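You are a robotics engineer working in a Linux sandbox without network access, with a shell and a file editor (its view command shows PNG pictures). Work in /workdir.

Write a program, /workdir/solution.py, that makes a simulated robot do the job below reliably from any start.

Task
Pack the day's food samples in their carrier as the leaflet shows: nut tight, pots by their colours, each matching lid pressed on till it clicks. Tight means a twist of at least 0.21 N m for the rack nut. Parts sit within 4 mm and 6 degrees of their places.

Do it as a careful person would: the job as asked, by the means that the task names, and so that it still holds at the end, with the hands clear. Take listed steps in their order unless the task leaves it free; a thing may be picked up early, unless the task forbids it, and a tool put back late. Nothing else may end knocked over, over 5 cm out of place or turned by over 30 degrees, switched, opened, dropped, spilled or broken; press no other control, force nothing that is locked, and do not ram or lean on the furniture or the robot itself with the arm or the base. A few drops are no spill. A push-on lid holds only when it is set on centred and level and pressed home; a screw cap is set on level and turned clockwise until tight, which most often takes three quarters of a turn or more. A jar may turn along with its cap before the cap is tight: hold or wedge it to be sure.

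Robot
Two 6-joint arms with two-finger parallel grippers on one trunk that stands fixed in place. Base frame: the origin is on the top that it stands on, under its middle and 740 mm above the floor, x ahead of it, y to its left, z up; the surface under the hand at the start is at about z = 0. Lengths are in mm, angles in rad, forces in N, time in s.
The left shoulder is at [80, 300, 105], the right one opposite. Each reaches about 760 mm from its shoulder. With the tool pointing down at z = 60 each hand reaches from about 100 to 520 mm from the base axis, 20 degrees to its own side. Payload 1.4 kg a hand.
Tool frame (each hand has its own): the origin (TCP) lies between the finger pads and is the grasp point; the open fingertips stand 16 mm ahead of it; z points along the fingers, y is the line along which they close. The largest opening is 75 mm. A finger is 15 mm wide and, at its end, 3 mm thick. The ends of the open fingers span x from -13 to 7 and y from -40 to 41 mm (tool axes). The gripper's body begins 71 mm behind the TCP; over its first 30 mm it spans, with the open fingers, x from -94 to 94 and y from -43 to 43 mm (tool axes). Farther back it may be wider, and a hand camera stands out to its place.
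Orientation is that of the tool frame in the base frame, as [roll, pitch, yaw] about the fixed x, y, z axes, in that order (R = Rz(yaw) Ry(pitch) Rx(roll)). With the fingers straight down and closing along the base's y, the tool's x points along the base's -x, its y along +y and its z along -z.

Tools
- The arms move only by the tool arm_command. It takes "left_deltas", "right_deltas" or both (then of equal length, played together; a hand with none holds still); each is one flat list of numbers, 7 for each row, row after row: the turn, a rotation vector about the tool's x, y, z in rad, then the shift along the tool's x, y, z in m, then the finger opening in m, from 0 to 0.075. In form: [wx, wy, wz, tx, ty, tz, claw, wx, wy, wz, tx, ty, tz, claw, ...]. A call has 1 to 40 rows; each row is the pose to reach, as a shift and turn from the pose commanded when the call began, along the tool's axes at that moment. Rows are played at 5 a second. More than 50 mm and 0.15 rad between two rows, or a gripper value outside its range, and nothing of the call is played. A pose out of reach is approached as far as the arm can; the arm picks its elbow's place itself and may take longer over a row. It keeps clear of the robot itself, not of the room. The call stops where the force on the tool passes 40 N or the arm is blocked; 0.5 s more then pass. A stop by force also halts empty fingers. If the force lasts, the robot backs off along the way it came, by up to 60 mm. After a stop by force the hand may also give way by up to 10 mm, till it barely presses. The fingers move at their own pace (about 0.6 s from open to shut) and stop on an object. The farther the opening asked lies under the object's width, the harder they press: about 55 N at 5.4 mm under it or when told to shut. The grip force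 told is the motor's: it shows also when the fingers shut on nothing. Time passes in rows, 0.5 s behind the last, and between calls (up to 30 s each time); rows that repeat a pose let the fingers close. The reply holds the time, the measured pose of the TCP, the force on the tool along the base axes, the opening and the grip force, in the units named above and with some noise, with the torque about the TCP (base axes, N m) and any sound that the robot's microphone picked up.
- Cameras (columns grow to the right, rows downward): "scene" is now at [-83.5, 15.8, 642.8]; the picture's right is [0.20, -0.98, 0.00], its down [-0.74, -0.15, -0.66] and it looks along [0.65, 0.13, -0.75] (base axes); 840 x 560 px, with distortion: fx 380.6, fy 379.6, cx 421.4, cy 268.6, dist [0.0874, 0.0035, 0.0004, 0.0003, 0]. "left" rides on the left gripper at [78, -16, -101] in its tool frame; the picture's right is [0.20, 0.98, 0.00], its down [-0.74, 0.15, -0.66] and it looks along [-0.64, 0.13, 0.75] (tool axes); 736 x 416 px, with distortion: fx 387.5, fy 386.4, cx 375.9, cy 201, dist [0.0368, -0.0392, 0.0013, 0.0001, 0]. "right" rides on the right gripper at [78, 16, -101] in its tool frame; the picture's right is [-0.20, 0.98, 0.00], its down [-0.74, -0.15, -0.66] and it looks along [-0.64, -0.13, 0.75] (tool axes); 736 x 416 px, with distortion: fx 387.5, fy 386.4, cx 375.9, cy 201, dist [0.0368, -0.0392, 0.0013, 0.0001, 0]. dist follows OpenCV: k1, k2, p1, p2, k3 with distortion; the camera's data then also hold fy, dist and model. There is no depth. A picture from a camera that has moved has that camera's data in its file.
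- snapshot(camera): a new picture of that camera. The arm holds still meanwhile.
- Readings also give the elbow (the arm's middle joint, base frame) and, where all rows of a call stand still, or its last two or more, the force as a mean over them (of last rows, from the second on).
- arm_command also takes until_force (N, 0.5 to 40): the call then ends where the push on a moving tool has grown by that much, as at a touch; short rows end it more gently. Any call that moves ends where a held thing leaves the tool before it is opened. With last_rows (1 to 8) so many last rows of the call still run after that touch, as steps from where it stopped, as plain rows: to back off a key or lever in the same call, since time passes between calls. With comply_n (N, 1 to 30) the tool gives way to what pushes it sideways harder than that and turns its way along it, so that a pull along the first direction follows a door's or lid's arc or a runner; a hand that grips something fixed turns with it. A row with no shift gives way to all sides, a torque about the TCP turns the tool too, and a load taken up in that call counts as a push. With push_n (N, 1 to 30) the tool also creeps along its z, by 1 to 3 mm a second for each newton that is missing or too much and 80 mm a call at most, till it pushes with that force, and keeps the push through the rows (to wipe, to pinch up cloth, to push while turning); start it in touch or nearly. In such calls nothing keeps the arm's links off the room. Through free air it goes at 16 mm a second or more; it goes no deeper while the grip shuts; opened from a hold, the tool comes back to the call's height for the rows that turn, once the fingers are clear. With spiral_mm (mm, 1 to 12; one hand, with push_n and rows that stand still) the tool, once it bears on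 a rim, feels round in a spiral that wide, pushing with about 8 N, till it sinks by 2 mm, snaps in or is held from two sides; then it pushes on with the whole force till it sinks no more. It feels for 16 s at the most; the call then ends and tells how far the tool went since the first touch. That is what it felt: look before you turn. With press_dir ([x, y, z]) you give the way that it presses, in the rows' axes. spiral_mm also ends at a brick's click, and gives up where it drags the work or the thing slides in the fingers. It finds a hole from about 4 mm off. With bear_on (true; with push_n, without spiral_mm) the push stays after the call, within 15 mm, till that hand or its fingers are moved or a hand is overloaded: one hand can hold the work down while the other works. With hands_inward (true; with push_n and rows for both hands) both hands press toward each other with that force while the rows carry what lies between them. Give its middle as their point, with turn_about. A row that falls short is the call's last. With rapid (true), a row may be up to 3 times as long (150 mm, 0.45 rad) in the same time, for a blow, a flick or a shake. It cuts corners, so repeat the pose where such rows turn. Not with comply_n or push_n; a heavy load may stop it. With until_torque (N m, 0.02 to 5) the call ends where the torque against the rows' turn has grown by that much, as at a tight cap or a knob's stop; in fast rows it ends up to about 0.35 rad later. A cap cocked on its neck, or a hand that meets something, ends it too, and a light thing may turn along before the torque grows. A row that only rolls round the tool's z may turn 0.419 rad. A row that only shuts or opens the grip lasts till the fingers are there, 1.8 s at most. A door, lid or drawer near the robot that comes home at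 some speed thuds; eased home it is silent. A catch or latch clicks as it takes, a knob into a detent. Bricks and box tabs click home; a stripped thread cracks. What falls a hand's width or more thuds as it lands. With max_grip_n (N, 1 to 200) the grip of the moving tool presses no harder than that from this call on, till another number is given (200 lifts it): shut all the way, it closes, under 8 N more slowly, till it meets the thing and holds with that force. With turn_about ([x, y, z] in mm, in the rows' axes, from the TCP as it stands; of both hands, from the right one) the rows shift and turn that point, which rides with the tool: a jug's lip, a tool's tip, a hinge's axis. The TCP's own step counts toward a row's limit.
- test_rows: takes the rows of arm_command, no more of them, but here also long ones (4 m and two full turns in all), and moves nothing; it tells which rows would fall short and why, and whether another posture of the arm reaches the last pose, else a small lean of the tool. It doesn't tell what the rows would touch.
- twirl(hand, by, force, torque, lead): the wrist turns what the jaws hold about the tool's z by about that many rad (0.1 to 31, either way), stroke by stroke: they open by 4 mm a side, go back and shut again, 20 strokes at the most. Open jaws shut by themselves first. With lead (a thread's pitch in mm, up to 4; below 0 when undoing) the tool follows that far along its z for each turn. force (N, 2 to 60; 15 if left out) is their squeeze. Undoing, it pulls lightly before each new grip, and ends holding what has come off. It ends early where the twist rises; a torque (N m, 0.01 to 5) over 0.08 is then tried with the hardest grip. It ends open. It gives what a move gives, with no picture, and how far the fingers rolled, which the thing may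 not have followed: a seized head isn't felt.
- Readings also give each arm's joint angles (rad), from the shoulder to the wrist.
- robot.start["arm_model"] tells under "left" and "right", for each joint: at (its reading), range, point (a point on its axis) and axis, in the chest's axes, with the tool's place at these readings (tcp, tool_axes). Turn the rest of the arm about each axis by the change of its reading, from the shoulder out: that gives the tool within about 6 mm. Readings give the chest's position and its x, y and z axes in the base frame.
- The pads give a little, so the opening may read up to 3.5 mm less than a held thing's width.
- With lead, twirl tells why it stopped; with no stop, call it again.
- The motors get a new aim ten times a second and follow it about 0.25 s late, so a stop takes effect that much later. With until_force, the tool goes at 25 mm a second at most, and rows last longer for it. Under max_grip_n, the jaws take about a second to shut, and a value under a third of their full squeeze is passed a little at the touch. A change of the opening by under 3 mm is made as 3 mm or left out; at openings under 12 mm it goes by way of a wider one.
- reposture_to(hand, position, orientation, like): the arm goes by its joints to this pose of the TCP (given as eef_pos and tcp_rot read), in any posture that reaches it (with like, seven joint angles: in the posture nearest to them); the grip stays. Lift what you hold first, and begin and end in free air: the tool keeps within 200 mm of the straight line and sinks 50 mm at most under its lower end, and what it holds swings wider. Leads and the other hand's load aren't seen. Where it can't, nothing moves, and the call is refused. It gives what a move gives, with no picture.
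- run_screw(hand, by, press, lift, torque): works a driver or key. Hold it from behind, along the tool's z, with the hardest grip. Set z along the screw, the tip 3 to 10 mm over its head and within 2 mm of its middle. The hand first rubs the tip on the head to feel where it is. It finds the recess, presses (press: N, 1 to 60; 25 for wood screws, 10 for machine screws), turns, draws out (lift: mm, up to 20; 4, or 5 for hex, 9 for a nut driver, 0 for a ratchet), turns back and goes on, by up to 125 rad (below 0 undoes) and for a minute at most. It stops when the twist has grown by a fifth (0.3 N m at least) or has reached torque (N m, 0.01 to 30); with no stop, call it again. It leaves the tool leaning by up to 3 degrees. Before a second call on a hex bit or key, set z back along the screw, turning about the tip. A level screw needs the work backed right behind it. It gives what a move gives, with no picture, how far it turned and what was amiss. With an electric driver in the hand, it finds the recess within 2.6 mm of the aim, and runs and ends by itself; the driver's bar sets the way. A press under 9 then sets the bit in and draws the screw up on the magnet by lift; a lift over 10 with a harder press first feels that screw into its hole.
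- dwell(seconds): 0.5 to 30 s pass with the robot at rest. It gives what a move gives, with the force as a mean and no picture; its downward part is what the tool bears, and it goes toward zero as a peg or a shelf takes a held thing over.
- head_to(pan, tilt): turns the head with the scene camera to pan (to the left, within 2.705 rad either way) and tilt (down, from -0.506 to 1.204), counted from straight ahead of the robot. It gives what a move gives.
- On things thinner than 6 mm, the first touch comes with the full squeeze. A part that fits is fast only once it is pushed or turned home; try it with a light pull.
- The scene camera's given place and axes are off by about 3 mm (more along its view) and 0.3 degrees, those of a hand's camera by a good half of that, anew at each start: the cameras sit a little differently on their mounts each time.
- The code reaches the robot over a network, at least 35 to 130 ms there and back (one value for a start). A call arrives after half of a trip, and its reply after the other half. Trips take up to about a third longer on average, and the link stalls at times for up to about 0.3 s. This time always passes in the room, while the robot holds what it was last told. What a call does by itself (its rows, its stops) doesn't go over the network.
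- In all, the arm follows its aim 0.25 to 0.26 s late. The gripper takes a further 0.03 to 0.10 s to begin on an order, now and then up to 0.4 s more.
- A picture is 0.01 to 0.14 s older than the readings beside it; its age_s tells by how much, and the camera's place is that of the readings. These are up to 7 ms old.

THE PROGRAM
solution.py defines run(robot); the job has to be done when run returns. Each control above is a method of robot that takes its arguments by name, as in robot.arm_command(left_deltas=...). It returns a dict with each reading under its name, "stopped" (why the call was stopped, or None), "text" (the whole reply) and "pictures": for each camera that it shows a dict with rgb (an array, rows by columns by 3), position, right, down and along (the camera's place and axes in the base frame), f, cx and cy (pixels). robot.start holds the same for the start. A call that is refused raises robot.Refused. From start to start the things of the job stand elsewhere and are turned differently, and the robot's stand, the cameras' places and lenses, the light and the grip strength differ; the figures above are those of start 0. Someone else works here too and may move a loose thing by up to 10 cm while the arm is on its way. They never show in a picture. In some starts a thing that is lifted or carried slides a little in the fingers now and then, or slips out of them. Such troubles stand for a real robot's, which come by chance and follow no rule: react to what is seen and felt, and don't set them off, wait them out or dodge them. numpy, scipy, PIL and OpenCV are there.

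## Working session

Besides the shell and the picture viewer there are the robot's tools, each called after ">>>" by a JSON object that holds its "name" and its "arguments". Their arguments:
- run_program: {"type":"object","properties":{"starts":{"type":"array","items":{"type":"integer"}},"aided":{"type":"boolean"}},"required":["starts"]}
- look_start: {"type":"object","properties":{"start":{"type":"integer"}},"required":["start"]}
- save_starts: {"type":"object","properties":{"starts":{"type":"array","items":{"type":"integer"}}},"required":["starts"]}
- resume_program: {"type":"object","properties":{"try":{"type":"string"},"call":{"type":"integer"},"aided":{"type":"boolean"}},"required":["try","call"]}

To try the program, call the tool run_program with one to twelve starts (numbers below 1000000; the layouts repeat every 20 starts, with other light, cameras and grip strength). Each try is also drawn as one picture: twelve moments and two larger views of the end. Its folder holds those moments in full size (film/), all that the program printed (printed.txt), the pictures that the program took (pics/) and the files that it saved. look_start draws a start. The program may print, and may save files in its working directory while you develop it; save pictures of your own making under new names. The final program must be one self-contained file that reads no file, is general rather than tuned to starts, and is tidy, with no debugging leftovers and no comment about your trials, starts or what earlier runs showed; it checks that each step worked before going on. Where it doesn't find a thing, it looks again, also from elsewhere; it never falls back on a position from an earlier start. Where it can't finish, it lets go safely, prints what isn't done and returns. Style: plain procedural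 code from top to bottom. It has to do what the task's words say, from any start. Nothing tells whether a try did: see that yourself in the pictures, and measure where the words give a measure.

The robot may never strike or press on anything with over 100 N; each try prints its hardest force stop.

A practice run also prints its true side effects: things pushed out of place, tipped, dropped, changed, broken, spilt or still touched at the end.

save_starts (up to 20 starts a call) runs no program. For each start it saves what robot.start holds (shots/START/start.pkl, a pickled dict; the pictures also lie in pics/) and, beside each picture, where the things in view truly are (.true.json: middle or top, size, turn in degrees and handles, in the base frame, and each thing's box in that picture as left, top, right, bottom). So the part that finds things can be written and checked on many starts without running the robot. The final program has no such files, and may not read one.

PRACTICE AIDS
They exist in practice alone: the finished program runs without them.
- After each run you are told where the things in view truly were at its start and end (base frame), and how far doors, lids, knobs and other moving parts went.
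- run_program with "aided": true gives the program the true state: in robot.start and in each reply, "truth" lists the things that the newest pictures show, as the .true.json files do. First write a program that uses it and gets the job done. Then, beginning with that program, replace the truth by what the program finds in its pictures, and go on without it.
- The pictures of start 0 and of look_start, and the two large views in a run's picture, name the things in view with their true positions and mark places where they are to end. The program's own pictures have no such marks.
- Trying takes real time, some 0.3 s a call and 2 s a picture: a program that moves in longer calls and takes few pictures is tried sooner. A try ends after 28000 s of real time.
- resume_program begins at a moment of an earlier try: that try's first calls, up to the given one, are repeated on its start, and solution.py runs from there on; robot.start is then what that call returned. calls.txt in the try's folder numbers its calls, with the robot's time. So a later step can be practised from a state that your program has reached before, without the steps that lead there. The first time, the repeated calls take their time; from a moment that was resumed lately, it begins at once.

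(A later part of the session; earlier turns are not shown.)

```bash
cd /workdir; cat src/e_move.py src/f_plan.py
```

```text
# ----------------------------------------------------------------------------------------- moving

# Where a descent begins, beside its line: so the joints that it doesn't use always come from one side.
SIDESTEP = np.array([.015, -.03, 0, 0, .03, .03])
RUN_UP = 24.0


def tool_pose(point, heading, lean):
    """The tool at a point with its camera behind it as seen along heading, and its tips leaning that way."""
    heading, lean = np.asarray(heading, float)[..., None], np.asarray(lean, float)[..., None]
    return pose(point, heading * UP) @ pose(turn=(np.pi - lean) * (0, 1, 0))


def heading_of(T):
    return np.arctan2(-T[..., 0, 1], T[..., 1, 1])


def ready_pose(arm, direction):
    """The tool held high and clear of the arm, in a direction from its foot."""
    return tool_pose(arm.foot[:3, 3] + 270 * spoke(direction) + 190 * UP, direction, .25)


def spoke(angle):
    return np.stack([np.cos(angle), np.sin(angle), np.zeros_like(angle)], -1)


def bearing(arm, point):
    """The direction and the distance of a point from the arm's foot."""
    x, y = point[:2] - arm.foot[:2, 3]
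    return np.arctan2(y, x), np.hypot(x, y)


def raised(T, height):
    return pose(np.multiply.outer(height, UP)) @ T


def readings_for(arm, T):
    """The joint readings at which the tool truly is at T, or at each of several poses."""
    true = joints_for(arm, inv(where(arm.parent)) @ T)
    last = np.nan_to_num(true.reshape(-1, 6)[-1])
    return true - error_terms(arm, last, arm.play) @ arm.errors


def slack(arm, q):
    """The least distance of the joints from their limits; negative where they can't take these angles."""
    return np.nan_to_num(np.minimum(q - arm.limits[:, 0], arm.limits[:, 1] - q).min(-1), nan=-1)


def within_reach(arm, poses):
    """Tool poses tipped outward as little as the joints need, and by how much; inf where no tipping helps."""
    tips = np.arange(0, 41, 2) * DEG
    axes = unit(np.cross(poses[:, :3, 3] - arm.foot[:3, 3], UP))
    tipped = pose(poses[:, None, :3, 3], axes[:, None] * tips[:, None])
    tipped[..., :3, :3] = tipped[..., :3, :3] @ poses[:, None, :3, :3]
    fits = slack(arm, readings_for(arm, tipped)) > .05
    first = fits.argmax(1)
    return tipped[np.arange(len(poses)), first], np.where(fits.any(1), tips[first], np.inf)


def joint_path(arm, poses):
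    poses, tips = within_reach(arm, poses)
    if np.isinf(tips).any():
        raise Setback('out of reach')
    return readings_for(arm, poses)


def order(control, **arguments):
    """Call one of the robot's moving controls and take in its readings."""
    try:
        reply = control(**arguments)
    except world.robot.Refused as refusal:
        raise Setback(f'the robot refused: {refusal}') from None
    for arm in world.arms:
        note_joints(arm, joints_for(arm, inv(arm.foot) @ read_pose(reply, arm.name)))
        arm.width = reply[arm.name + '_width']
    world.snaps += 'snap' in str(reply.get('heard'))
    return reply


def in_steps(arm, q, waypoints, mm, rad):
    """Joint angles from q through the waypoints, so close that the tool moves at most mm and rad between two."""
    rows = []
    for goal in waypoints:
        tools = chain(arm, np.linspace(q, goal, 4))[6]
        steps = twist_of(inv(tools[:-1]) @ tools[1:])
        count = 3 * max(norm(steps[:, :3], axis=1).max() / mm, norm(steps[:, 3:], axis=1).max() / rad)
        rows += list(np.linspace(q, goal, int(count) + 2)[1:])
        q = goal
    return rows


def rows_for(arm, commands):
    """Joint commands as the robot takes them: rows of the tool's turn and shift from its commanded pose."""
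    rows = twist_of(inv(chain(arm, arm.command)[6]) @ chain(arm, commands)[6])
    rows = np.c_[rows[:, 3:], rows[:, :3] / 1e3, np.full(len(rows), arm.opening / 1e3)]
    return {arm.name + '_deltas': rows.ravel().tolist()}


def play(arm, commands, **options):
    """Play joint commands as rows of the tool's pose.  After a stop, the commanded pose is known only roughly."""
    commands = in_steps(arm, arm.command, np.clip(commands, *(arm.limits + (.005, -.005)).T), 47, .14)
    while True:
        some, commands = commands[:40], commands[40:]
        reply = order(world.robot.arm_command, **rows_for(arm, some), **options)
        arm.command = some[-1]
        if reply['stopped'] or 'out of reach' in reply['text']:
            arm.command, arm.tracked = arm.q.copy(), False
            raise Setback(reply['stopped'] or 'the arm fell short')
        if not commands:
            return reply


def take_command(arm, q):
    """Set the commanded pose outright, in free air, so that it is known again."""
    T = arm.foot @ chain(arm, q)[6]
    order(world.robot.reposture_to, hand=arm.name, position=T[:3, 3].tolist(),
          orientation=Rotation.from_matrix(T[:3, :3]).as_euler('xyz').tolist())
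    arm.command, arm.tracked = q.copy(), True


def drive(arm, waypoints):
    """Go through joint waypoints, a row each at least, leading each joint by as much as friction makes it trail."""
    commands, way, anchor = [], np.zeros(6), arm.q
    for row in in_steps(arm, arm.q, waypoints, 35, .11):
        moves = np.abs(row - anchor) > 2.5e-3
        way, anchor = np.where(moves, np.sign(row - anchor), way), np.where(moves, row, anchor)
        commands.append(row + arm.trim + way * LAGS)
    arm.play = np.where(way == 0, arm.play, way)
    return play(arm, commands + [commands[-1]] * 2 + [waypoints[-1] + arm.trim])


def shift_up(arm, height):
    """Go straight up, or down."""
    drive(arm, joint_path(arm, raised(where(arm), np.linspace(0, height, int(abs(height) / 10) + 2)[1:])))


def come_down(arm, T, clear, last):
    """Lower the tool steadily to the height last over T, from a run-up over the height where all is still clear.

    Small steps make the joints stick and jump, but such a descent comes out the same each time.
    """
    now, top = where(arm), clear + RUN_UP
    rise = raised(now, np.arange(10, T[2, 3] + top - now[2, 3], 10))
    heights = np.r_[top, np.linspace(top, last, int((top - last) / 4) + 2)]
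    path = joint_path(arm, np.concatenate([rise, raised(T, heights)]))
    path[len(rise):] += np.clip((heights - top) / (.8 * RUN_UP) + 1, 0, 1)[:, None] * SIDESTEP
    drive(arm, path)
    return path[-1]


def rehearse(arm, aim, clear, last, tolerance, check):
    """Come down in free air and look, till the tool gets to where aim() wants it; learn from each miss."""
    for gain in (1, .8, .6, .5, .5):
        goal = come_down(arm, aim(), clear, last)
        arm.trim = np.clip(arm.trim + gain * np.clip(goal - arm.q, -.02, .02), -.04, .04)
        check()
        miss = where(arm)[:3, 3] - raised(aim(), last)[:3, 3]
        if norm(miss * (1, 1, .4)) < tolerance:
            return
    if norm(miss * (1, 1, .4)) > tolerance + 2.5:
        raise Setback('the hand keeps missing its aim')


def press(arm, q, point, force):
    """From the joint angles q, press a point of the tool straight down, by bending each joint as far as that takes."""
    twists = joint_twists(where(arm.parent) @ chain(arm, q))
    bends = -force * 1e-3 * (twists[2] + np.cross(twists[3:].T, point)[:, 2]) / STIFFNESS
    return play(arm, [(arm.command + q + arm.trim + bends) / 2] + [q + arm.trim + bends] * 3)


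def set_fingers(arm, opening, squeeze=200):
    arm.opening = opening
    play(arm, [arm.command] * 4, max_grip_n=squeeze)


# --------------------------------------------------------------------------------------- planning

# How each kind is held.  tips: the fingertips' least height over its foot; pad: how far behind them it is gripped;
# entry: how high over its seat it may first touch; give: how far it may be tipped there; sway: and on the way.
HOLDS = {
    'pack': Record(width=50.0, top=22, tips=8.5, pad=7.5, opening=68, squeeze=50, entry=40, give=8 * DEG, sway=30 * DEG),
    'rack': Record(width=21.8, top=41, tips=9.5, pad=14.5, opening=46, squeeze=60, entry=55, give=0, sway=20 * DEG),
    'nut': Record(width=26.9, top=14, tips=2.0, pad=6.0, opening=42, squeeze=40, entry=7, give=0, sway=30 * DEG),
    'pot': Record(width=45.5, top=66, tips=35.5, pad=14.5, opening=62, squeeze=25, entry=23, give=4 * DEG, sway=12 * DEG),
    'lid': Record(width=50.1, top=12, tips=1.5, pad=5.5, opening=64, squeeze=30, entry=7, give=0, sway=30 * DEG),
}
# The table as a map of heights: its corner, the size of a cell, and the margins kept round things, with the cost of each.
MAP_CORNER, MAP_CELL, MAP_SHAPE = np.array([-200, -760]), 2, (480, 760)
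MARGINS, MARGIN_COSTS = (2, 5, 8, 12), np.array([10, 3, 1, .3])
GOOD_COST, HOPELESS_COST = 6, 45
# Points of the right hand that the robot keeps this far from that arm's shoulder.
BULGES = np.array([(75, 20, -77), (82, 13, -106), (20, 0, -45), (-2, 49, -45), (-2, -49, -45), (-78, 49, -52),
                   (-78, -49, -52)])
SHOULDER_GAP = 61
# Farther from its foot than this, an arm is too soft to press well.
PRESSING_REACH = 500


def map_cells(points):
    return np.clip(np.rint((points[..., :2] - MAP_CORNER) / MAP_CELL), 0, np.subtract(MAP_SHAPE, 1)).astype(np.int32)


def paint(heights, corners, height):
    cv2.fillConvexPoly(heights, cv2.convexHull(np.ascontiguousarray(map_cells(corners)[:, ::-1])), float(height))


def height_map(some_bodies):
    heights = np.zeros(MAP_SHAPE, np.float32)
    parts = [apply(T, part.corners) for T, solids in some_bodies for part in solids]
    for corners in sorted(parts, key=lambda corners: corners[:, 2].max()):
        paint(heights, corners, corners[:, 2].max())
    return heights


def map_surroundings():
    """Heights to keep above outside the job's own things: baskets beside them, the leaflet behind them."""
    corners = np.vstack([apply(T, part.corners) for T, solids in bodies() for part in solids])
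    outside = np.ones(MAP_SHAPE, np.uint8)
    paint(outside, np.vstack([corners] + [arm.foot[:3, 3] for arm in world.arms]), 0)
    beside = np.clip(4 * (MAP_CELL * cv2.distanceTransform(outside, cv2.DIST_L2, 3) - 12), 0, 105)
    behind = 6 * (MAP_CORNER[0] + MAP_CELL * np.arange(MAP_SHAPE[0]) - corners[:, 0].max() - 15)
    return np.float32(np.maximum(beside, behind[:, None]))


def other_arm(arm):
    return world.right if arm is world.left else world.left


def terrain(arm, skip=()):
    """Maps of heights for a hand to keep above: things with each margin, surroundings, own shoulder, other posts."""
    things = height_map(bodies(skip))
    shoulder = height_map([(arm.foot, [drum(74, 0, 125), drum(56, 0, 165)])])
    posts = height_map([(np.eye(4), [drum(55, 0, 700)]), (other_arm(arm).foot, [drum(110, 0, 450)])])
    disks = [cv2.getStructuringElement(cv2.MORPH_ELLIPSE, (2 * round(margin / MAP_CELL) + 1,) * 2) for margin in MARGINS]
    maps = [cv2.dilate(things, disk) + .3 * margin for disk, margin in zip(disks, MARGINS)]
    return np.dstack(maps + [world.surroundings, shoulder, posts])


def hand_points(openings, thing=None, T=None):
    """Points all over the hand at each of the openings, and over a thing that it holds at T, in the tool's frame."""
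    finger = np.vstack([FINGER_SKIN + (0, opening / 2, 0) for opening in openings])
    load = [apply(T, skin(SOLIDS[thing.kind]))] if thing else []
    return np.vstack([finger, finger * (1, -1, 1), HAND_SKIN[HAND_SKIN[:, 2] > -136]] + load)


def intrusion(maps, poses, points):
    """How far points, at each of several poses, reach down into each map."""
    points = apply(poses, points)
    cells = map_cells(points)
    depths = (maps[cells[..., 0], cells[..., 1]] - np.float32(points[..., 2:])).max(1)
    return Record(things=depths[:, :-3], around=depths[:, -3], room=depths[:, :-2].max(1), shoulder=depths[:, -2],
                  posts=depths[:, -1])


def shoulder_room(arm, poses):
    """How much nearer to the arm's own shoulder the robot would let the hand come at each pose."""
    links = chain(arm, np.nan_to_num(readings_for(arm, poses)))
    gaps = apply(links[6], BULGES * (1, -arm.side, 1)) - links[1][:, None, :3, 3]
    return np.hypot(norm(gaps[..., :2], axis=-1), np.maximum(gaps[..., 2], 0)).min(1) - SHOULDER_GAP


def arc(arm, start, goal, tuck):
    """Tool poses from start to goal round the arm's foot, drawn in by tuck, turning the way that the wrist can."""
    (a0, r0), (a1, r1) = bearing(arm, start[:3, 3]), bearing(arm, goal[:3, 3])
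    turn = a1 - a0 + wrap(heading_of(goal) - a1) - wrap(heading_of(start) - a0)
    rest = twist_of(inv(start) @ pose(turn=-turn * UP) @ goal)[3:]
    count = (abs(a1 - a0) * max(r0, r1) + abs(r1 - r0) + 2 * abs(tuck)) / 20 + (abs(turn) + norm(rest)) / .15
    share = np.linspace(0, 1, int(count) + 2)
    eased = (1 - np.cos(np.pi * share)) / 2
    reach = np.maximum(r0 + share * (r1 - r0) - tuck * np.sin(np.pi * share), min(r0, r1, 200))
    poses = pose(turn=np.outer(eased * turn, UP)) @ pose_of((0, 0, 0), start[:3, :3]) @ pose(turn=np.outer(eased, rest))
    poses[:, :3, 3] = arm.foot[:3, 3] + reach[:, None] * spoke(a0 + eased * (a1 - a0))
    poses[:, 2, 3] = start[2, 3] + share * (goal[2, 3] - start[2, 3])
    return poses


def route(arm, start, goal, points, maps):
    """The tool's way from start to goal: straight up, across above all that is near, straight down."""
    ways = []
    for tuck in (0, 45, 90, -60):
        across = level = arc(arm, start, goal, tuck)
        for _ in range(3):
            depths = intrusion(maps, across, points)
            heights = across[:, 2, 3] + np.maximum(depths.room + 14, 0)
            heights = np.minimum(np.maximum.accumulate(np.r_[heights[1:], 0]).clip(heights[0]),
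                                 np.maximum.accumulate(np.r_[0, heights[:-1]][::-1])[::-1].clip(heights[-1]))
            across, tips = within_reach(arm, raised(level, heights - level[:, 2, 3]))
        up, down = (np.arange(0, height - end[2, 3], 12) for height, end in ((heights[0], start), (heights[-1], goal)))
        poses = np.concatenate([raised(start, up[1:]), across, raised(goal, down[::-1])])
        cost = 3 * tips.max() + heights.max() / 100 + abs(tuck) / 200 + np.sum(depths.posts > 0)
        cost += np.sum(depths.shoulder > 0) / 3 + np.sum(shoulder_room(arm, across) < 8)
        ways.append(Record(poses=poses, tip=tips.max(), cost=cost))
    return min(ways, key=lambda way: way.cost)


def travel(arm, goal):
    """Take the hand, and what it holds, to a pose or as near to it as the joints allow."""
    points = hand_points([max(arm.opening, arm.width)], arm.held, arm.held and arm.held.T)
    goal = within_reach(arm, goal[None])[0][0]
    drive(arm, joint_path(arm, route(arm, where(arm), goal, points, terrain(arm, [arm.held])).poses))
    if not arm.tracked:
        take_command(arm, arm.command)


def grasps(thing):
    """The ways to hold a thing, as poses of the tool in its frame, each with its cost; the best come first.

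    Low things may also be taken near their top, for where the tray's rim leaves no room beside them.
    """
    hold = HOLDS[thing.kind]
    shifts = np.arange(-54, 55, 6) if thing.kind == 'pack' else [0]
    headings = np.arange(0, 180, 15) * DEG if thing.kind == 'rack' else [0]
    lifts = (0, 6) if hold.tips < 6 else [0]
    ways = []
    for lean, shift, heading, lift in itertools.product(np.arange(-30, 41, 5) * DEG, shifts, headings, lifts):
        tips, pad = hold.tips + lift + 5.4 * abs(np.sin(lean)), hold.pad - lift / 2
        grasp = tool_pose((shift, 0, tips + pad * np.cos(lean)), heading, lean) @ pose((0, 0, pad - 16.5))
        cost = 3 * abs(lean) + abs(shift) / 60 + max(abs(shift) - 36, 0) / 8
        ways.append((grasp, cost + lift / 4 + max(6.5 - hold.top + tips, 0) ** 2 / 2))
    return sorted(ways, key=lambda way: way[1])


def seat_on(parent, T):
    """A place for a thing: the pose T on another thing, or in the room."""
    return Record(parent=parent, T=T)


def place_of(seat):
    return where(seat.parent) @ seat.T


def on_pot(seat):
    return seat.parent is not None and seat.parent.kind == 'pot'


def turned(thing, place, grasp):
    """The tool's poses that hold a thing at a place, turned every way in which the thing is the same."""
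    return place @ pose(turn=np.outer(np.arange(0, 2 * np.pi - .01, SYMMETRY.get(thing.kind, 15 * DEG)), UP)) @ grasp


def tool_for(thing, place, grasp, heading):
    """The one of those poses that comes nearest to a heading."""
    turn = heading - heading_of(place @ grasp)
    if thing.kind in SYMMETRY:
        turn -= wrap(turn, SYMMETRY[thing.kind])
    return place @ pose(turn=turn * UP) @ grasp


def pose_costs(arm, poses, clear, give, points, maps):
    """How poorly each tool pose suits the joints and the room, from the height clear down; failures tell, too."""
    tips = [within_reach(arm, raised(poses, height))[1] for height in (0, clear, clear + RUN_UP)]
    q = np.nan_to_num(readings_for(arm, raised(poses, clear)))
    costs = np.where(tips[1] > give, np.inf, 30 * tips[0] + 15 * tips[1] + 8 * tips[2])
    costs += 6 * np.clip(.2 - slack(arm, q), 0, .2) + .3 * np.abs(q[:, 5]) + 3 * np.maximum(.3 - q[:, 2], 0)
    costs += max(bearing(arm, poses[0, :3, 3])[1] - 440, 0) / 60 + np.maximum(14 - shoulder_room(arm, poses), 0) ** 3 / 100
    for failed in world.failures:
        costs += 3 * np.exp(-np.sum((twist_of(inv(failed) @ poses) / spread(20, 20)) ** 2, 1))
    some = np.isfinite(costs)
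    depths = intrusion(maps, poses[some], points)
    costs[some] += (depths.things > 0) @ MARGIN_COSTS
    costs[some] += (3, .06, 1) @ np.maximum([depths.things[:, 0], depths.around, depths.posts], 0)
    return costs


def choose_plan(thing, seat):
    """The best arm, grasp and headings to take a thing to a seat; None if there is none."""
    hold, plans = HOLDS[thing.kind], []
    maps = {arm.name: terrain(arm, [thing]) for arm in world.arms}
    for (grasp, cost), arm, opening in itertools.product(grasps(thing), world.arms, (hold.opening, hold.width + 7)):
        cost += .25 * (hold.opening - opening)
        if on_pot(seat):
            cost += max(bearing(arm, place_of(seat)[:3, 3])[1] - PRESSING_REACH, 0) / 6
        limit = min([plan.cost + 1 for plan in plans] + [HOPELESS_COST]) - cost
        if limit < 0 or bearing(arm, where(thing)[:3, 3])[1] > 620:
            continue
        points = hand_points(np.arange(opening, hold.width, -6))
        picks, puts = turned(thing, where(thing), grasp), turned(thing, place_of(seat), grasp)
        pick_costs = pose_costs(arm, picks, hold.top - hold.tips + 6, 12 * DEG, points, maps[arm.name])
        if pick_costs.min() > limit:
            continue
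        put_costs = pose_costs(arm, puts, hold.entry + 5, hold.give, points, maps[arm.name])
        for pick, put in itertools.product(np.argsort(pick_costs)[:2], np.argsort(put_costs)[:2]):
            if pick_costs[pick] + put_costs[put] < limit:
                plans.append(Record(thing=thing, arm=arm, grasp=grasp, opening=opening, seat=seat, pick=picks[pick],
                                    put=puts[put], cost=cost + pick_costs[pick] + put_costs[put]))
    for plan in sorted(plans, key=lambda plan: plan.cost)[:20]:
        points = hand_points([hold.width], thing, inv(plan.grasp))
        plan.way = route(plan.arm, plan.pick, raised(plan.put, hold.entry + 5), points, maps[plan.arm.name])
        if plan.way.tip <= hold.sway:
            return plan
    return None
```

```bash
cd /workdir; cat src/g_find.py
```

```text
# ---------------------------------------------------------------------------------------- finding

def park(arm):
    """Swing an arm aside, out of the head's view and the other arm's way."""
    goal = ready_pose(arm, arm.side)
    if norm(where(arm)[:3, 3] - goal[:3, 3]) > 60:
        travel(arm, goal)


def hover(arm, point, turn):
    """Point a hand's camera at a point, from a safe height and a place clear of the surroundings."""
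    direction, distance = bearing(arm, point)
    backs = np.minimum(np.arange(100, 281, 30), distance - 200)
    leans = np.maximum((backs - 100) / 300, -.3) + max(distance - 400, 0) / 500
    goals = tool_pose((*point[:2], 170) - np.outer(backs, spoke(direction + turn)), direction + turn, leans)
    goals, tips = within_reach(arm, goals)
    depths = intrusion(terrain(arm, [arm.held]), goals, hand_points([arm.opening]))
    costs = np.max([depths.room + 10, depths.shoulder + 10, depths.posts, np.zeros(len(goals))], 0) + 10 * tips
    if costs.min() < 60:
        travel(arm, goals[costs.argmin()])


def look_at(arm, point, turn):
    hover(arm, point, turn)
    return look(arm.camera)


def take_stock(view, things):
    """Give up on those things that a picture shows not to be where they were taken to be, and look for them in it."""
    for thing in things:
        thing.found &= view.shows.get(thing.name) is not False
    for thing in things:
        if not thing.found:
            search(view, thing, lift=.5)


def steady_look(camera, moved):
    """Look with a hand's camera while the head sees nothing move; else a move would be put down to the arm's errors."""
    while len(moved) < 5:
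        view, moves = take_picture(camera), keep_track(world.scene)
        if not moves:
            return take_in(view)
        moved += moves
    raise Setback('the cameras disagree')


def survey():
    """Raise the hands, find all things from the head, and learn each arm's errors from a few views of them."""
    for arm in world.arms:
        take_command(arm, joints_for(arm, inv(arm.foot) @ ready_pose(arm, 0.0)))
        drive(arm, [arm.command + (arm.side, 0, 0, 0, 0, 0)])
    for _ in range(2):
        view = look(world.scene)
        take_stock(view, world.things[:-1])
        if all(thing.found for thing in world.things[:-1]):
            break
    groups = ([world.rack, *world.packs], [*world.lids.values(), *world.pots.values(), world.nut], [world.carrier])
    places = [[where(thing)[:3, 3] for thing in group if thing.found] for group in groups]
    if not all(places):
        raise Setback('the parts are not in sight')
    middles = [np.mean(some, 0) for some in places]
    search(view, world.tray, middles[1], 70, lift=.5)
    world.surroundings, moved = map_surroundings(), []
    for arm in world.arms:
        own = np.argmin([bearing(arm, middle)[1] for middle in middles[:2]])
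        for number, turn in ((2, 0), (own, .6), (own, -.6), (2, .6), (2, -.6)):
            hover(arm, middles[number], turn)
            view = steady_look(arm.camera, moved)
            if number == own:
                take_stock(view, groups[own])
        park(arm)
    for thing in world.things[:-1]:
        if not thing.found:
            find(thing)
    if not world.tray.found:
        search(look(world.scene), world.tray, middles[1], 70, lift=.5)
    world.surroundings = map_surroundings()


def get_bearings(robot):
    """Set up and survey, from scratch again if that goes wrong."""
    for _ in range(3):
        set_up(robot)
        try:
            return survey()
        except Setback as setback:
            print(setback)
    raise Setback('the work place cannot be made out')


def find(thing):
    """Look for a thing that has been lost: from the head, and then all over the table with the hands' cameras."""
    for arm in world.arms:
        park(arm)
    if search(look(world.scene), thing):
        return
    last = where(thing)[:3, 3]
    points = [np.array([x, y, 0.0]) for x in (190, 380) for y in (-300, -100, 100, 300)]
    for point in [last] * int(last[0] > 90) + sorted(points, key=lambda point: norm(point - last)):
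        arm = min(world.arms, key=lambda arm: bearing(arm, point)[1])
        park(other_arm(arm))
        if any(search(look_at(arm, point, turn), thing) for turn in (.4, -.4)):
            return
    thing.not_at = []
    raise Setback(f'the {thing.name} is nowhere to be seen')


def lose(thing, why):
    """Give up on where a thing is, so that it is looked for anew."""
    attach(thing, None)
    thing.found = False
    raise Setback(why)


def is_missed(view, thing):
    """Whether a picture misses a thing at its place, going by the thing and by all that stands on it."""
    answers = [view.shows.get(other.name) for other in world.things if stands_on(other, thing)]
    return not view.shows[thing.name] and answers.count(False) > answers.count(True)


def keep_track(camera, needed=None):
    """Take a picture, find again the loose things that it misses, and return those that have moved.

    It is a setback if the needed thing is gone.
    """
    places = [(thing, where(thing)[:3, 3]) for thing in world.things[:-1]
              if thing.found and (thing.parent is None or thing is needed)]
    view = look(camera)
    for thing, place in places:
        if is_missed(view, thing) and not search(view, thing, place, 130) and thing is needed:
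            thing.not_at.append(place[:2])
            if not search(look(world.scene), thing, place, 130):
                lose(thing, f'the {thing.name} has gone')
    return [thing for thing, place in places if norm(where(thing)[:3, 3] - place) > 12]


def see_where_it_stays(arm, thing):
    """Find a thing again that has just been let go, from other sides if need be."""
    if look(arm.camera).shows[thing.name]:
        return
    for turn in (0, .7, -.7):
        loosen(thing, spread(3, 4))
        if look_at(arm, where(thing)[:3, 3], turn).shows[thing.name]:
            return
    lose(thing, f'the {thing.name} did not stay')
```

```bash
cd /workdir; cat src/h_job.py
```

```text
# --------------------------------------------------------------------------------------- handling

def pick_up(plan):
    """Grip a thing as planned."""
    arm, thing, hold = plan.arm, plan.thing, HOLDS[plan.thing.kind]
    clear = hold.top - hold.tips + 8

    def aim():
        return tool_for(thing, where(thing), plan.grasp, heading_of(plan.pick))

    def check():
        for other in keep_track(arm.camera, thing):
            raise Setback(f'the {other.name} has moved')

    park(other_arm(arm))
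    arm.opening = plan.opening
    travel(arm, raised(aim(), clear + RUN_UP))
    check()
    rehearse(arm, aim, clear, clear, 4, check)
    rehearse(arm, aim, clear, 0, 2, check)
    set_fingers(arm, 0, hold.squeeze)
    if not -5 < arm.width - hold.width < .8:
        loosen(thing, spread(5, 3))
        raise Setback(f'the fingers did not close on the {thing.name} alone')
    plan.origin = seat_on(None, where(thing))
    world.vacated.append(Record(kind=thing.kind, seat=plan.origin))
    attach(thing, arm)
    loosen(thing, spread(1.5, 1))
    arm.held, arm.plan, thing.not_at = thing, plan, []


def check_hold(arm):
    """Feel whether the fingers still hold their thing."""
    thing = arm.held
    if arm.width < HOLDS[thing.kind].width / 3:
        arm.held = None
        lose(thing, f'the {thing.name} slipped out')


def watch_carrier(camera):
    """Take a picture; it is a setback if the carrier is no longer where it was."""
    needed = None if camera is world.scene else world.carrier
    if any(thing is world.carrier for thing in keep_track(camera, needed)):
        raise Setback('the carrier has moved')


def carry_over(arm, seat, heading):
    """Bring the held thing over a seat, and rehearse the way down; returns the tool's pose at the seat."""
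    thing, entry = arm.held, HOLDS[arm.held.kind].entry

    def aim():
        return tool_for(thing, place_of(seat), inv(thing.T), heading)

    def check():
        check_hold(arm)
        loosen(thing, spread(.3, .2))
        if seat.parent is None:
            look(arm.camera)
            return
        watch_carrier(arm.camera)
        if tilt_of(arm.plan.grasp @ thing.T) > 9 * DEG:
            raise Setback(f'the {thing.name} has swung in the fingers')

    travel(arm, raised(aim(), entry + 5 + RUN_UP))
    if thing is world.rack:  # it may hide the carrier from the hand's camera
        watch_carrier(world.scene)
    check()
    rehearse(arm, aim, entry + 12, entry + 12, 6, check)
    rehearse(arm, aim, entry + 5, entry + 5, 1.2, check)
    return aim()


def slant_in(arm, seat, heading):
    """Slip a pack between the carrier's high walls: the near end first, and up to its wall to make room for the far end."""
    pack, place = arm.held, place_of(seat)
    far = np.sign(place[:3, 0] @ (place - arm.foot)[:3, 3])

    def slanted(x, z, degrees):
        end = seat.T @ pose((far * (x - PACK_END), 0, z), (0, -far * degrees * DEG, 0))
        return seat_on(seat.parent, end @ pose((far * PACK_END, 0, 0)))

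    come_down(arm, carry_over(arm, slanted(4, 0, 7), heading), HOLDS['pack'].entry + 5, 30)
    stages = [(0, 29.5, 7), (-4, 29, 7), *((-4, 25.5 + slant / 2, slant) for slant in range(7, -1, -1)), (-1, 23, 0)]
    poses = [tool_for(pack, place_of(slanted(*stage)), inv(pack.T), heading) for stage in stages]
    drive(arm, joint_path(arm, np.array(poses)))
    return stages[-1][1]


def lower_in(arm, T, asked):
    """Lower the tool on to T for as long as it gets to the heights asked of it; returns the height that is left."""
    left = where(arm)[2, 3] - T[2, 3]
    while 1.5 < left < asked + 4:
        asked = max(left - 12, -2.5)
        drive(arm, joint_path(arm, raised(T, np.linspace(left, asked, 4)[1:])))
        left = where(arm)[2, 3] - T[2, 3]
    return left


def jiggle(arm, T, radius):
    """Circle and twist a little while bearing lightly on what is in the way, so that the held thing drops in.

    The touch pushes the soft arm aside, so the circle's middle is set off the other way.
    """
    now = where(arm)[:3, 3]
    middle = np.r_[T[:2, 3] - np.clip(now[:2] - T[:2, 3], -5, 5), now[2] - 5]
    angles = np.linspace(0, 2 * np.pi, 13)
    sizes = np.minimum(np.minimum(angles, angles[::-1]), 1)
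    twists = np.sin(2 * angles) * (.7 * DEG * radius if arm.held.kind in SYMMETRY else 0)
    poses = pose(turn=np.outer(twists, UP)) @ pose_of((0, 0, 0), T[:3, :3])
    poses[:, :3, 3] = middle + radius * sizes[:, None] * spoke(angles)
    drive(arm, joint_path(arm, poses))


def set_down(arm, seat, heading):
    """Set the held thing on a seat; tells whether it went all the way."""
    thing, entry = arm.held, HOLDS[arm.held.kind].entry
    if thing.kind == 'pack' and seat.parent is world.carrier:
        asked = slant_in(arm, seat, heading)
    else:
        asked = max(entry - 10, -2)
        come_down(arm, carry_over(arm, seat, heading), entry + 5, asked)
    T = tool_for(thing, place_of(seat), inv(thing.T), heading)
    left, radius, near = lower_in(arm, T, asked), 2, np.clip(entry / 5, 2.5, 5)
    while left > near and radius <= 4:
        jiggle(arm, T, radius)
        left, before = lower_in(arm, T, left), left
        radius = 2 if left < before - 8 else radius + 2
    check_hold(arm)
    return left <= near


def press_home(arm):
    """Press the held lid on, ever harder, till it is heard to click."""
    lid, q, point = arm.held, arm.q.copy(), where(arm.held)[:3, 3]
    try:
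        for force in range(12, 37, 4):
            if press(arm, q, point, force)[arm.name + '_force'][2] > 30 or world.snaps > arm.plan.snaps:
                break
    except Setback as setback:
        print(setback)
    press(arm, q, point, 0)
    lid.clicked = world.snaps > arm.plan.snaps
    return lid.clicked


def let_go(arm, parent):
    """Open the fingers, rise clear of the thing and see where it stays."""
    thing, hold = arm.held, HOLDS[arm.held.kind]
    play(arm, [arm.q + arm.trim])
    set_fingers(arm, arm.plan.opening)
    attach(thing, parent)
    loosen(thing, spread(1.5, 1))
    arm.held = None
    shift_up(arm, hold.top - hold.tips + 25)
    see_where_it_stays(arm, thing)


def move(plan):
    """Take a thing to its seat as planned."""
    arm, thing = plan.arm, plan.thing
    world.failures.append(plan.pick)  # a pose counts as failed till it has worked
    pick_up(plan)
    world.failures[-1], plan.snaps = plan.put, world.snaps
    for _ in range(3):
        if set_down(arm, plan.seat, heading_of(plan.put)) and (not on_pot(plan.seat) or press_home(arm)):
            let_go(arm, plan.seat.parent)
            world.failures.pop()
            return
    raise Setback(f'the {thing.name} will not go home')


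def put_back(arm):
    """Set the held thing down where it was taken from."""
    set_down(arm, arm.plan.origin, heading_of(arm.plan.pick))
    let_go(arm, None)


def back_off():
    """After a setback: let go of what is only touched, and raise the hands that are low."""
    for arm in world.arms:
        try:
            if arm.held:
                check_hold(arm)
        except Setback as setback:
            print(setback)
        try:
            if not arm.held and arm.opening == 0:
                set_fingers(arm, min(max(arm.width + 14, 42), 75))
            if where(arm)[2, 3] < 140:
                shift_up(arm, min(140 - where(arm)[2, 3], 50))
        except Setback as setback:
            print(setback)


# ---------------------------------------------------------------------------------------- the nut

TIGHT = .21  # N m
THREAD_PITCH = 1.25
# Where the tool grips the nut, at any height of it on the thread.
NUT_GRIP = 103 * UP


def plan_strokes():
    """The arm, the lean and the row of headings that give the longest easy stroke round the stud."""
    stud, ways = apply(where(world.carrier), [NUT_GRIP])[0], []
    for arm, lean in itertools.product(world.arms, np.arange(0, 26, 5) * DEG):
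        direction, distance = bearing(arm, stud)
        headings = direction + np.arange(102, -103, -6) * DEG
        poses = tool_pose(stud, headings, lean)
        fits = slack(arm, readings_for(arm, raised(poses, 6))) > .08
        fits &= intrusion(terrain(arm, [world.nut]), poses, hand_points([HOLDS['nut'].opening])).around < 0
        for good, run in itertools.groupby(range(len(fits)), fits.__getitem__):
            run = list(run)
            ways += [(len(run) - 40 * lean - distance / 50, arm, lean, headings[run])] * bool(good and len(run) > 5)
    if not ways:
        raise Setback('the nut is out of reach')
    return max(ways, key=lambda way: way[0])[1:]


def resists(twists):
    """Whether the latest twists lie well over TIGHT beyond the wrist's friction; they dip where the fingers slip."""
    friction = np.median(twists[:-4][:12]) if len(twists) > 8 else .1
    return len(twists) > 1 and np.mean(sorted(twists[-4:])[-2:]) - friction > TIGHT + .12


def tighten():
    """Turn the nut down, stroke by stroke, till it resists."""
    nut, hold = world.nut, HOLDS['nut']
    arm, lean, headings = plan_strokes()

    def aim(heading=headings[0]):
        return tool_pose(apply(where(world.carrier), [NUT_GRIP])[0], heading, lean)

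    def check():
        watch_carrier(arm.camera)

    park(other_arm(arm))
    arm.opening = hold.opening
    travel(arm, raised(aim(), 32 + RUN_UP))
    check()
    rehearse(arm, aim, 32, 32, 3, check)
    come_down(arm, aim(), 32, 0)
    for _ in range(int(9 * 2 * np.pi / np.ptp(headings)) + 1):
        set_fingers(arm, 0, 45)
        if abs(arm.width - hold.width) > 3:
            raise Setback('the fingers missed the nut')
        parts = 1 if nut.T[2, 3] > TUBE_TOP + 1.6 else len(headings) // 3
        for part in np.array_split(headings[1:], parts):
            nut.twists.append(drive(arm, joint_path(arm, aim(part)))[arm.name + '_ft_torque'][2])
            if resists(nut.twists):
                break
        play(arm, [arm.q + arm.trim])
        set_fingers(arm, hold.opening)
        nut.T[2, 3] = max(nut.T[2, 3] - THREAD_PITCH * (headings[0] - part[-1]) / (2 * np.pi), TUBE_TOP)
        loosen(nut, spread((0, 0, .3), 0))
        loosen(world.carrier, spread((1, 1, 0), (0, 0, 1)))
        if resists(nut.twists):
            shift_up(arm, 40)
            check()
            nut.tight = nut.T[2, 3] < TUBE_TOP + 2.5
            return
        drive(arm, joint_path(arm, aim(headings[::-1])))
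        check()
    raise Setback('the nut keeps turning')


# ---------------------------------------------------------------------------------------- the job

def sits(thing, seat):
    """Whether a thing is on a seat, well within the 4 mm and 6 degrees that are allowed."""
    T = inv(seat.T) @ relate(thing, seat.parent)[0]
    turn = wrap(yaw_of(T), SYMMETRY[thing.kind]) if thing.kind in SYMMETRY else 0
    return (thing.found and thing.parent is seat.parent and (thing.kind != 'lid' or thing.clicked)
            and norm(T[:2, 3]) < 3.5 and T[2, 3] < 3.5 and np.hypot(tilt_of(T), turn) < 5 * DEG)


def still_open(pairs):
    """The pairs of a thing and a seat for it of which neither is done with."""
    done = [(thing, seat) for thing, seat in pairs if sits(thing, seat)]
    return [(thing, seat) for thing, seat in pairs if not any(thing is a or seat is b for a, b in done)]


def next_plan(pairs):
    """The first good plan for one of the pairs; else one that sets a thing where it is easier to take; else any."""
    plans = []
    for thing, seat in pairs:
        plans += filter(None, [choose_plan(thing, seat)])
        if plans and plans[-1].cost < GOOD_COST:
            return plans[-1]
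    for thing, seat in pairs:
        others = [where(other)[:3, 3] for other in world.things[1:-1] if other.found]
        for spot in (spot.seat for spot in world.vacated if spot.kind == thing.kind):
            if spot.T[2, 3] < 15 and norm(others - spot.T[:3, 3], axis=1).min() > 2 * HALF_WIDTH[thing.kind] + 5:
                first = choose_plan(thing, spot)
                before, thing.T = thing.T, inv(where(thing.parent)) @ spot.T
                second = first and choose_plan(thing, seat)
                thing.T = before
                if second:
                    first.cost += second.cost + 2
                    plans.append(first)
    if not plans:
        raise Setback(f'there is no way to bring the {pairs[0][0].name} to its place')
    return min(plans, key=lambda plan: plan.cost)


def stow(pairs):
    """Do one step of the leaflet, given the pairs of a thing and a seat that it may take; tells whether it is done."""
    for _ in range(6 + 3 * len(pairs)):
        try:
            for arm in world.arms:
                if arm.held:
                    put_back(arm)
            if not still_open(pairs):
                break
            keep_track(world.scene)
            for thing in [world.carrier] + [thing for thing, _ in still_open(pairs)]:
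                if not thing.found:
                    find(thing)
            world.surroundings = np.minimum(world.surroundings, map_surroundings())
            move(next_plan(still_open(pairs)))
        except Setback as setback:
            print(setback)
            back_off()
    return not still_open(pairs)


def far_first(pairs, arm):
    """Far seats come first, so that the hand needn't reach over what it has set down."""
    return sorted(pairs, key=lambda pair: -bearing(arm, place_of(pair[1])[:3, 3])[1])


def screw_on():
    """Set the nut on the stud and tighten it; tells whether it is tight."""
    for _ in range(4):
        if world.nut.tight or not stow([(world.nut, seat_on(world.carrier, pose(THREAD_START * UP)))]):
            break
        try:
            tighten()
        except Setback as setback:
            print(setback)
            back_off()
    return world.nut.tight


def pack_carrier():
    """Follow the leaflet; returns the names of the steps that are not done."""
    carrier = world.carrier
    pockets = [seat_on(carrier, pose((0, y, FLOOR_TOP))) for y in (-POCKET_Y, POCKET_Y)]
    packs = far_first([(pack, pocket) for pocket in pockets for pack in world.packs], world.left)
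    rack = [(world.rack, seat_on(carrier, pose(WALL_TOP * UP)))]
    pots = far_first([(world.pots[colour], seat_on(carrier, pose((a * HOLE_X, b * HOLE_Y, PACK_TOP))))
                      for colour, (a, b) in CORNERS.items()], world.right)
    lids = [(world.lids[pot.colour], seat_on(pot, pose(LID_REST * UP))) for pot, _ in pots]
    steps = [('the cold packs', packs), ('the rack', rack), ('the nut', None), ('the pots', pots), ('the lids', lids)]
    for number, (_, pairs) in enumerate(steps):
        if not (stow(pairs) if pairs else screw_on()):
            return [name for name, _ in steps[number:]]
    for arm in world.arms:
        park(arm)
    shows = look(world.scene).shows
    for lid, _ in lids:
        if shows[lid.name] is False:
            see_where_it_stays(min(world.arms, key=lambda arm: bearing(arm, where(lid)[:3, 3])[1]), lid)
    return ['the lids'] if still_open(lids) else []


def run(robot):
    try:
        get_bearings(robot)
        undone = pack_carrier()
    except Setback as setback:
        undone = [f'the job ({setback})']
    for arm in world.arms:
        try:
            if arm.held:
                put_back(arm)
            park(arm)
        except Setback as setback:
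            undone.append(f'clearing the {arm.name} hand ({setback})')
    print('Not done: ' + ', '.join(undone) if undone else 'The carrier is packed.')
```

```bash
cd /workdir; cat dev/wrap.py dev/common.py dev/x14.py dev/mk.sh dev/p.sh dev/s.sh; ls runs | tail -20
```

```text
# ======================= DEV ONLY =======================
import pickle as _pk, time as _tm, traceback as _tb, os as _os
np.set_printoptions(precision=2, suppress=True, linewidth=220)
_print=print
def print(*a,**k):
    k.pop('file',None)
    with open('dev.txt','a') as f: _print(*a,file=f,**k)
def _err(): print(_tb.format_exc());_print(_tb.format_exc()[-700:])
_FOOD={'lentil':'red','omelette':'blue','salad':'green','custard':'yellow'}
class _Proxy:
    def __init__(s, robot, n=0): s.r=robot; s.start=robot.start; s.Refused=robot.Refused; s.n=n; s.truth=robot.start.get('truth'); s.clock=0; s.log=[]
    def __getattr__(s, name):
        def call(**k):
            r=getattr(s.r,name)(**k); s.n+=1; s.clock=r.get('clock',s.clock)
            if r.get('truth'): s.truth=r['truth']
            s.log.append((s.n,name,k,{a:b for a,b in r.items() if a not in('pictures',)}))
            extra=[l for l in r['text'].split('\n') if l.strip() and not any(l.startswith(p) for p in('clock','left_','right_','chest','head pan','left joints allow','right joints allow','stops so far'))]
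            if name not in('snapshot','test_rows') and (extra or r.get('stopped')): print('   [%d %s t=%.0f]'%(s.n,name,s.clock),r.get('stopped'),'|',' / '.join(extra)[:400])
            return r
        return call
def _state():
    return _pk.dumps({k:v for k,v in vars(world).items() if k!='robot'})
def checkpoint(tag=''):
    open('state_%03d.pkl'%world.robot.n,'wb').write(_state()); print('== checkpoint',world.robot.n,tag,'t=%.0f'%world.robot.clock,'cpu %.0f'%_tm.process_time())
_follow,_look,_develop=follow,look,develop
_fits=[]
_match=match
def match(view,thing,T,cov):
    f=_match(view,thing,T,cov); _fits.append(f); return f
def follow(view,thing):
    _fits.clear(); T0=relate(thing,view.camera)[0]; r=_follow(view,thing)
    if r is not None:
        f=max([f for f in _fits if f] or [None],key=lambda f:f.merit if f else 0); d=twist_of(inv(T0)@relate(thing,view.camera)[0])
        view.note=getattr(view,'note',[])+['%s%s %.2f/%.1f %.1f,%.1f'%('' if r else '!!',''.join(w[0] if i<len(thing.name.split())-1 else w for i,w in enumerate(thing.name.split())),f.merit if f else 0,f.share if f else 0,norm(d[:3]),norm(d[3:5 if thing.kind in('pot','lid','nut') else 6])/DEG)]
    return r
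def develop(camera,picture):
    _pk.dump((_state(),camera.name,{k:v for k,v in picture.items() if k!='rgb'}),open('look_%03d.pkl'%world.robot.n,'wb'))
    return _develop(camera,picture)
_take_in=take_in
def take_in(v):
    v=_take_in(v); print('  look %d %s:'%(world.robot.n,v.camera.name),' | '.join(getattr(v,'note',[]))); return v
def truth_of(thing):
    best=None
    for t in world.robot.truth or []:
        n=t['name'];nm={'sample carrier':'carrier','pot rack':'rack','rack nut':'nut','cold pack':'cold pack'}.get(n)
        if n.endswith('sample pot'): nm=_FOOD[n.split()[0]]+' pot'
        if n.endswith('pot lid'): nm=n.split()[0]+' lid'
        if nm and thing.name.startswith(nm) and (best is None or norm(t['centre'][:2]-where(thing)[:2,3])<norm(best['centre'][:2]-where(thing)[:2,3])): best=t
    return best and {k:best[k] for k in('centre','yaw','tilt','foot_top_z')}
def resume_from(robot,path):
    vars(world).clear(); vars(world).update(_pk.load(open(path,'rb'))); vars(world).setdefault('failures',[]); world.robot=robot; robot.n=int(path[-7:-4])
def finish(robot):
    _pk.dump(robot.log,open('log.pkl','wb')); print('END calls',robot.n,'t',robot.clock,'cpu %.0f'%_tm.process_time())
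_rehearse,_come_down,_lower_in,_move,_stow,_tighten,_survey,_set_down,_let_go,_find,_jiggle,_press,_run,_pick_up,_search=rehearse,come_down,lower_in,move,stow,tighten,survey,set_down,let_go,find,jiggle,press,run,pick_up,search
def rehearse(arm,aim,clear,last,tol,check):
    def chk():
        T=raised(aim(),last);a=where(arm)[:3,3]-T[:3,3];check();T=raised(aim(),last);d=bearing(arm,T[:3,3])[0]
        R=np.array([spoke(d),spoke(d+np.pi/2),UP]);print('    rehearse at %.0f: track'%last,(R@a).round(1),'miss',(R@(where(arm)[:3,3]-T[:3,3])).round(1),'rot',(twist_of(where(arm)@inv(T))[3:]/DEG).round(1),'trim',(arm.trim*1e3).round())
    _rehearse(arm,aim,clear,last,tol,chk)
def show(p):
    a=p.arm;f=lambda T:'r%3.0f h%4.0f'%(bearing(a,T[:3,3])[1],wrap(heading_of(T)-bearing(a,T[:3,3])[0])/DEG)
    print('PLAN',p.thing.name,a.name,'open',p.opening,'lean %2.0f shift %2.0f z%2.0f'%(np.arcsin(p.grasp[2,0])/-DEG,p.grasp[0,3],p.grasp[2,3]),'pick',f(p.pick),'put',f(p.put),'cost %.1f tip %.0f top %.0f'%(p.cost,p.way.tip/DEG,p.way.poses[:,2,3].max()),'' if p.seat.parent is not None else 'RELAY')
def tline(th):
    t=truth_of(th);return '%s: true %s z%s yaw %s tilt %s'%(th.name,t['centre'][:2],t['foot_top_z'],t['yaw'],t['tilt']) if t else th.name+': no truth'
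def tr(*ths):
    for th in ths: print('   ',tline(th),'est',(where(th)[:3,3]).round(1),'yaw %.1f'%(yaw_of(where(th))/DEG))
def ft(arm,r): print('   F',r[arm.name+'_force'],'M',r[arm.name+'_ft_torque'],'w',r[arm.name+'_width'],'ff',r[arm.name+'_finger_force'],'tcp',where(arm)[:3,3].round(1))
def move(p): checkpoint('plan');show(p);_move(p)
def pick_up(p): _pick_up(p);print('  gripped',p.arm.width);checkpoint('gripped')
def lower_in(arm,T,asked):
    left=_lower_in(arm,T,asked);print('  lower_in left %.1f'%left,'off',(where(arm)[:3,3]-T[:3,3]).round(1));return left
def set_down(arm,seat,heading):
    ok=_set_down(arm,seat,heading)
    if not ok: print('STUCK',arm.held.name);tr(arm.held);checkpoint('stuck')
    return ok
def jiggle(arm,T,radius): print('JIGGLE',arm.held.name,radius);checkpoint('jiggle');_jiggle(arm,T,radius)
def press(arm,q,point,force):
    r=_press(arm,q,point,force);print('  press',force,r[arm.name+'_force'],((arm.q-q)*1e3).round());return r
def let_go(arm,parent):
    th=arm.held;seat=arm.plan.seat;_let_go(arm,parent);T=inv(seat.T)@relate(th,seat.parent)[0]
    print('  placed',T[:3,3].round(1),'tilt %.1f'%(tilt_of(T)/DEG),'SITS' if sits(th,seat) else 'NOT SEATED',tline(th))
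def find(th): print('FIND',th.name);checkpoint('find');_find(th);tr(th)
def search(view,th,*a,**k):
    _fits.clear();r=_search(view,th,*a,**k);print('  look search',view.camera.name,th.name,r,sorted(['%.2f/%.1f'%(f.merit,f.share) for f in _fits if f])[::-1][:3]);return r
_drive=drive
def tighten():
    global drive
    checkpoint('tighten');a,l,h=plan_strokes();print('TIGHTEN',a.name,round(l/DEG),round(np.ptp(h)/DEG));tw=[]
    def drive(arm,w):
        r=_drive(arm,w)
        if arm.opening==0: tw.append(r[arm.name+'_ft_torque'][2])
        return r
    try: _tighten()
    finally: drive=_drive;print('  twists',tw,'z %.1f'%world.nut.T[2,3],world.nut.tight);tr(world.nut,world.carrier)
def survey():
    _survey();checkpoint('surveyed')
    for th in world.things:
        t=truth_of(th)
        if not th.found or t and norm(where(th)[:2,3]-t['centre'][:2])>8: print('SURVEY',th.name,th.found,where(th)[:3,3],t)
def run(robot):
    robot=_Proxy(robot)
    try: _run(robot)
    except Exception: _err()
    finish(robot)
def resumed(robot,path,then=None):
    global set_up,survey
    set_up=lambda r:resume_from(r,path);survey=then or (lambda:None)
    robot=_Proxy(robot)
    try: _run(robot)
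    except Exception: _err()
    finish(robot)
_slant_in=slant_in
def slant_in(arm,seat,heading):
    a=_slant_in(arm,seat,heading);r=world.robot.log[-1][3];P=place_of(seat);far=np.sign(P[:3,0]@(P-arm.foot)[:3,3]);print('  lower_in slanted: off',((inv(P)@where(arm.held))[:3,3]*(far,far,1)).round(1),'F',r[arm.name+'_force']);return a
_notice=keep_track
def keep_track(*a):
    m=_notice(*a)
    if m: print('NOTICED',[t.name for t in m])
    return m

_KINDS=open('/workdir/dev/n.txt').read().split()
_rng=np.random.default_rng();_dropped=set();_travel=travel;_rows_for=rows_for
def travel(arm,goal):
    global rows_for
    th=arm.held
    if th is None or th.name in _dropped or th.kind not in _KINDS: return _travel(arm,goal)
    _dropped.add(th.name);k=int(_rng.choice([5,6,7,8,10,13,16,19]))
    def rf(arm,commands):
        r=np.array(_rows_for(arm,commands)[arm.name+'_deltas']).reshape(-1,7)[:k+2];r[k-1:,6]=min(.075,(HOLDS[th.kind].width+8)/1e3)
        order(world.robot.arm_command,**{arm.name+'_deltas':r.ravel().tolist()})
        order(world.robot.arm_command,**{arm.name+'_deltas':[0,0,0,0,0,0,0]*5})
        arm.command,arm.tracked=arm.q.copy(),False
        print('DROP',th.name,'row',k,'of',len(commands),'at',where(th)[:3,3].round())
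        raise Setback('dropped')
    rows_for=rf
    try: _travel(arm,goal)
    finally: rows_for=_rows_for
#!/bin/bash
cd /workdir && dev/build.sh && cat core.py dev/wrap.py dev/common.py $1 > solution.py && python3 -c "import solution"
#!/bin/bash
# short view of a run's printout:  p.sh NNN[_startK] [grep -v pattern] [width]
for f in /workdir/runs/$1/dev.txt; do echo "#### $(basename $(dirname $f))"
sed -e 's/np.float64//g' -e 's/\([0-9]\.[0-9][0-9]\)[0-9]*/\1/g' -e "s/'centre': //g; s/'foot_top_z': //g; s/  */ /g; s/\.0\([], ]\)/\1/g" $f | grep -v -E "${2:-^ look|^== |rehearse|^ press|gripped|lower_in}" | cut -c1-${3:-220}; done
#!/bin/bash
# only the unusual lines of a run
/workdir/dev/p.sh $1 '^ look|^== |rehearse|gripped|lower_in|^ press|heard: snap$| SITS |^PLAN.*[0-9] $|^ twists|^ nut:|^ carrier:|^TIGHTEN|^JIGGLE.* 2$' ${2:-150} | uniq -c | sed 's/^ *1 //' 
027_start39
027_start9
028_start14
028_start15
028_start16
028_start17
028_start18
028_start39
028_start6
028_start9
029_start34
029_start35
029_start36
029_start37
029_start38
029_start59
030_start41
030_start42
030_start45
030_start47
```

```bash
cd /workdir; grep -n -A25 Traceback runs/030_start4*/dev.txt | head -60; cat runs/030_start45/printed.txt | tail -20; ls runs/030_start45 | head -30; cat dev/v.py
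```

```text
calls.txt
dev.txt
film
film.png
log.pkl
look_005.pkl
look_008.pkl
look_009.pkl
look_011.pkl
look_012.pkl
look_014.pkl
look_015.pkl
look_017.pkl
look_018.pkl
look_020.pkl
look_021.pkl
look_026.pkl
look_027.pkl
look_029.pkl
look_030.pkl
look_032.pkl
look_033.pkl
look_035.pkl
look_036.pkl
look_038.pkl
look_039.pkl
look_042.pkl
look_043.pkl
look_046.pkl
look_048.pkl
"""v.py RUN call call ... : replay the look of these calls offline and draw the outlines -> v/m.png"""
import sys,glob; sys.path.insert(0,'/workdir/dev'); sys.path.insert(0,'/workdir')
from t1 import *
from PIL import Image
def rundir(run): return glob.glob('/workdir/runs/%s*'%run)[0]
def load_look(run,n):
    d=rundir(run);looks=sorted(glob.glob(d+'/look_*.pkl'),key=lambda f:int(f.split('_')[-1][:-4]));pics=sorted(glob.glob(d+'/pics/*.png'),key=lambda f:int(f.split('/')[-1].split('_')[0]))
    f=pics[len(pics)-len(looks)+looks.index(d+'/look_%03d.pkl'%n)]
    st,cam,pic=pickle.load(open(d+'/look_%03d.pkl'%n,'rb'));assert cam in f,f
    vars(world).clear();vars(world).update(pickle.loads(st));pic['rgb']=np.array(Image.open(f).convert('RGB'))
    world.robot=Record(snapshot=lambda camera:{'pictures':{cam:pic}})
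    return world.scene if cam=='scene' else getattr(world,cam).camera
def sheet(ims,cols=2,out='/workdir/v/m.png'):
    h=max(i.shape[0] for i in ims);w=max(i.shape[1] for i in ims);W=np.zeros((h*((len(ims)+cols-1)//cols),w*min(cols,len(ims)),3),np.uint8)
    for k,i in enumerate(ims): W[k//cols*h:k//cols*h+i.shape[0],k%cols*w:k%cols*w+i.shape[1]]=i
    cv2.imwrite(out,W[...,::-1])
if __name__=='__main__':
    ims=[];crop=None;args=sys.argv[2:]
    if args[0].startswith('c'): crop=list(map(int,args[0][1:].split(',')));args=args[1:]
    for n in map(int,args):
        v=look(load_look(sys.argv[1],n));print(n,{k:x for k,x in v.shows.items() if x is not None});im=overlay(v,2)
        im=im[2*crop[1]:2*crop[3],2*crop[0]:2*crop[2]].copy() if crop else cv2.resize(im,None,fx=.5,fy=.5,interpolation=cv2.INTER_AREA)
        cv2.putText(im,str(n),(4,16),0,.5,(255,0,255),1);ims.append(im)
    sheet(ims,3 if crop else 2)
```

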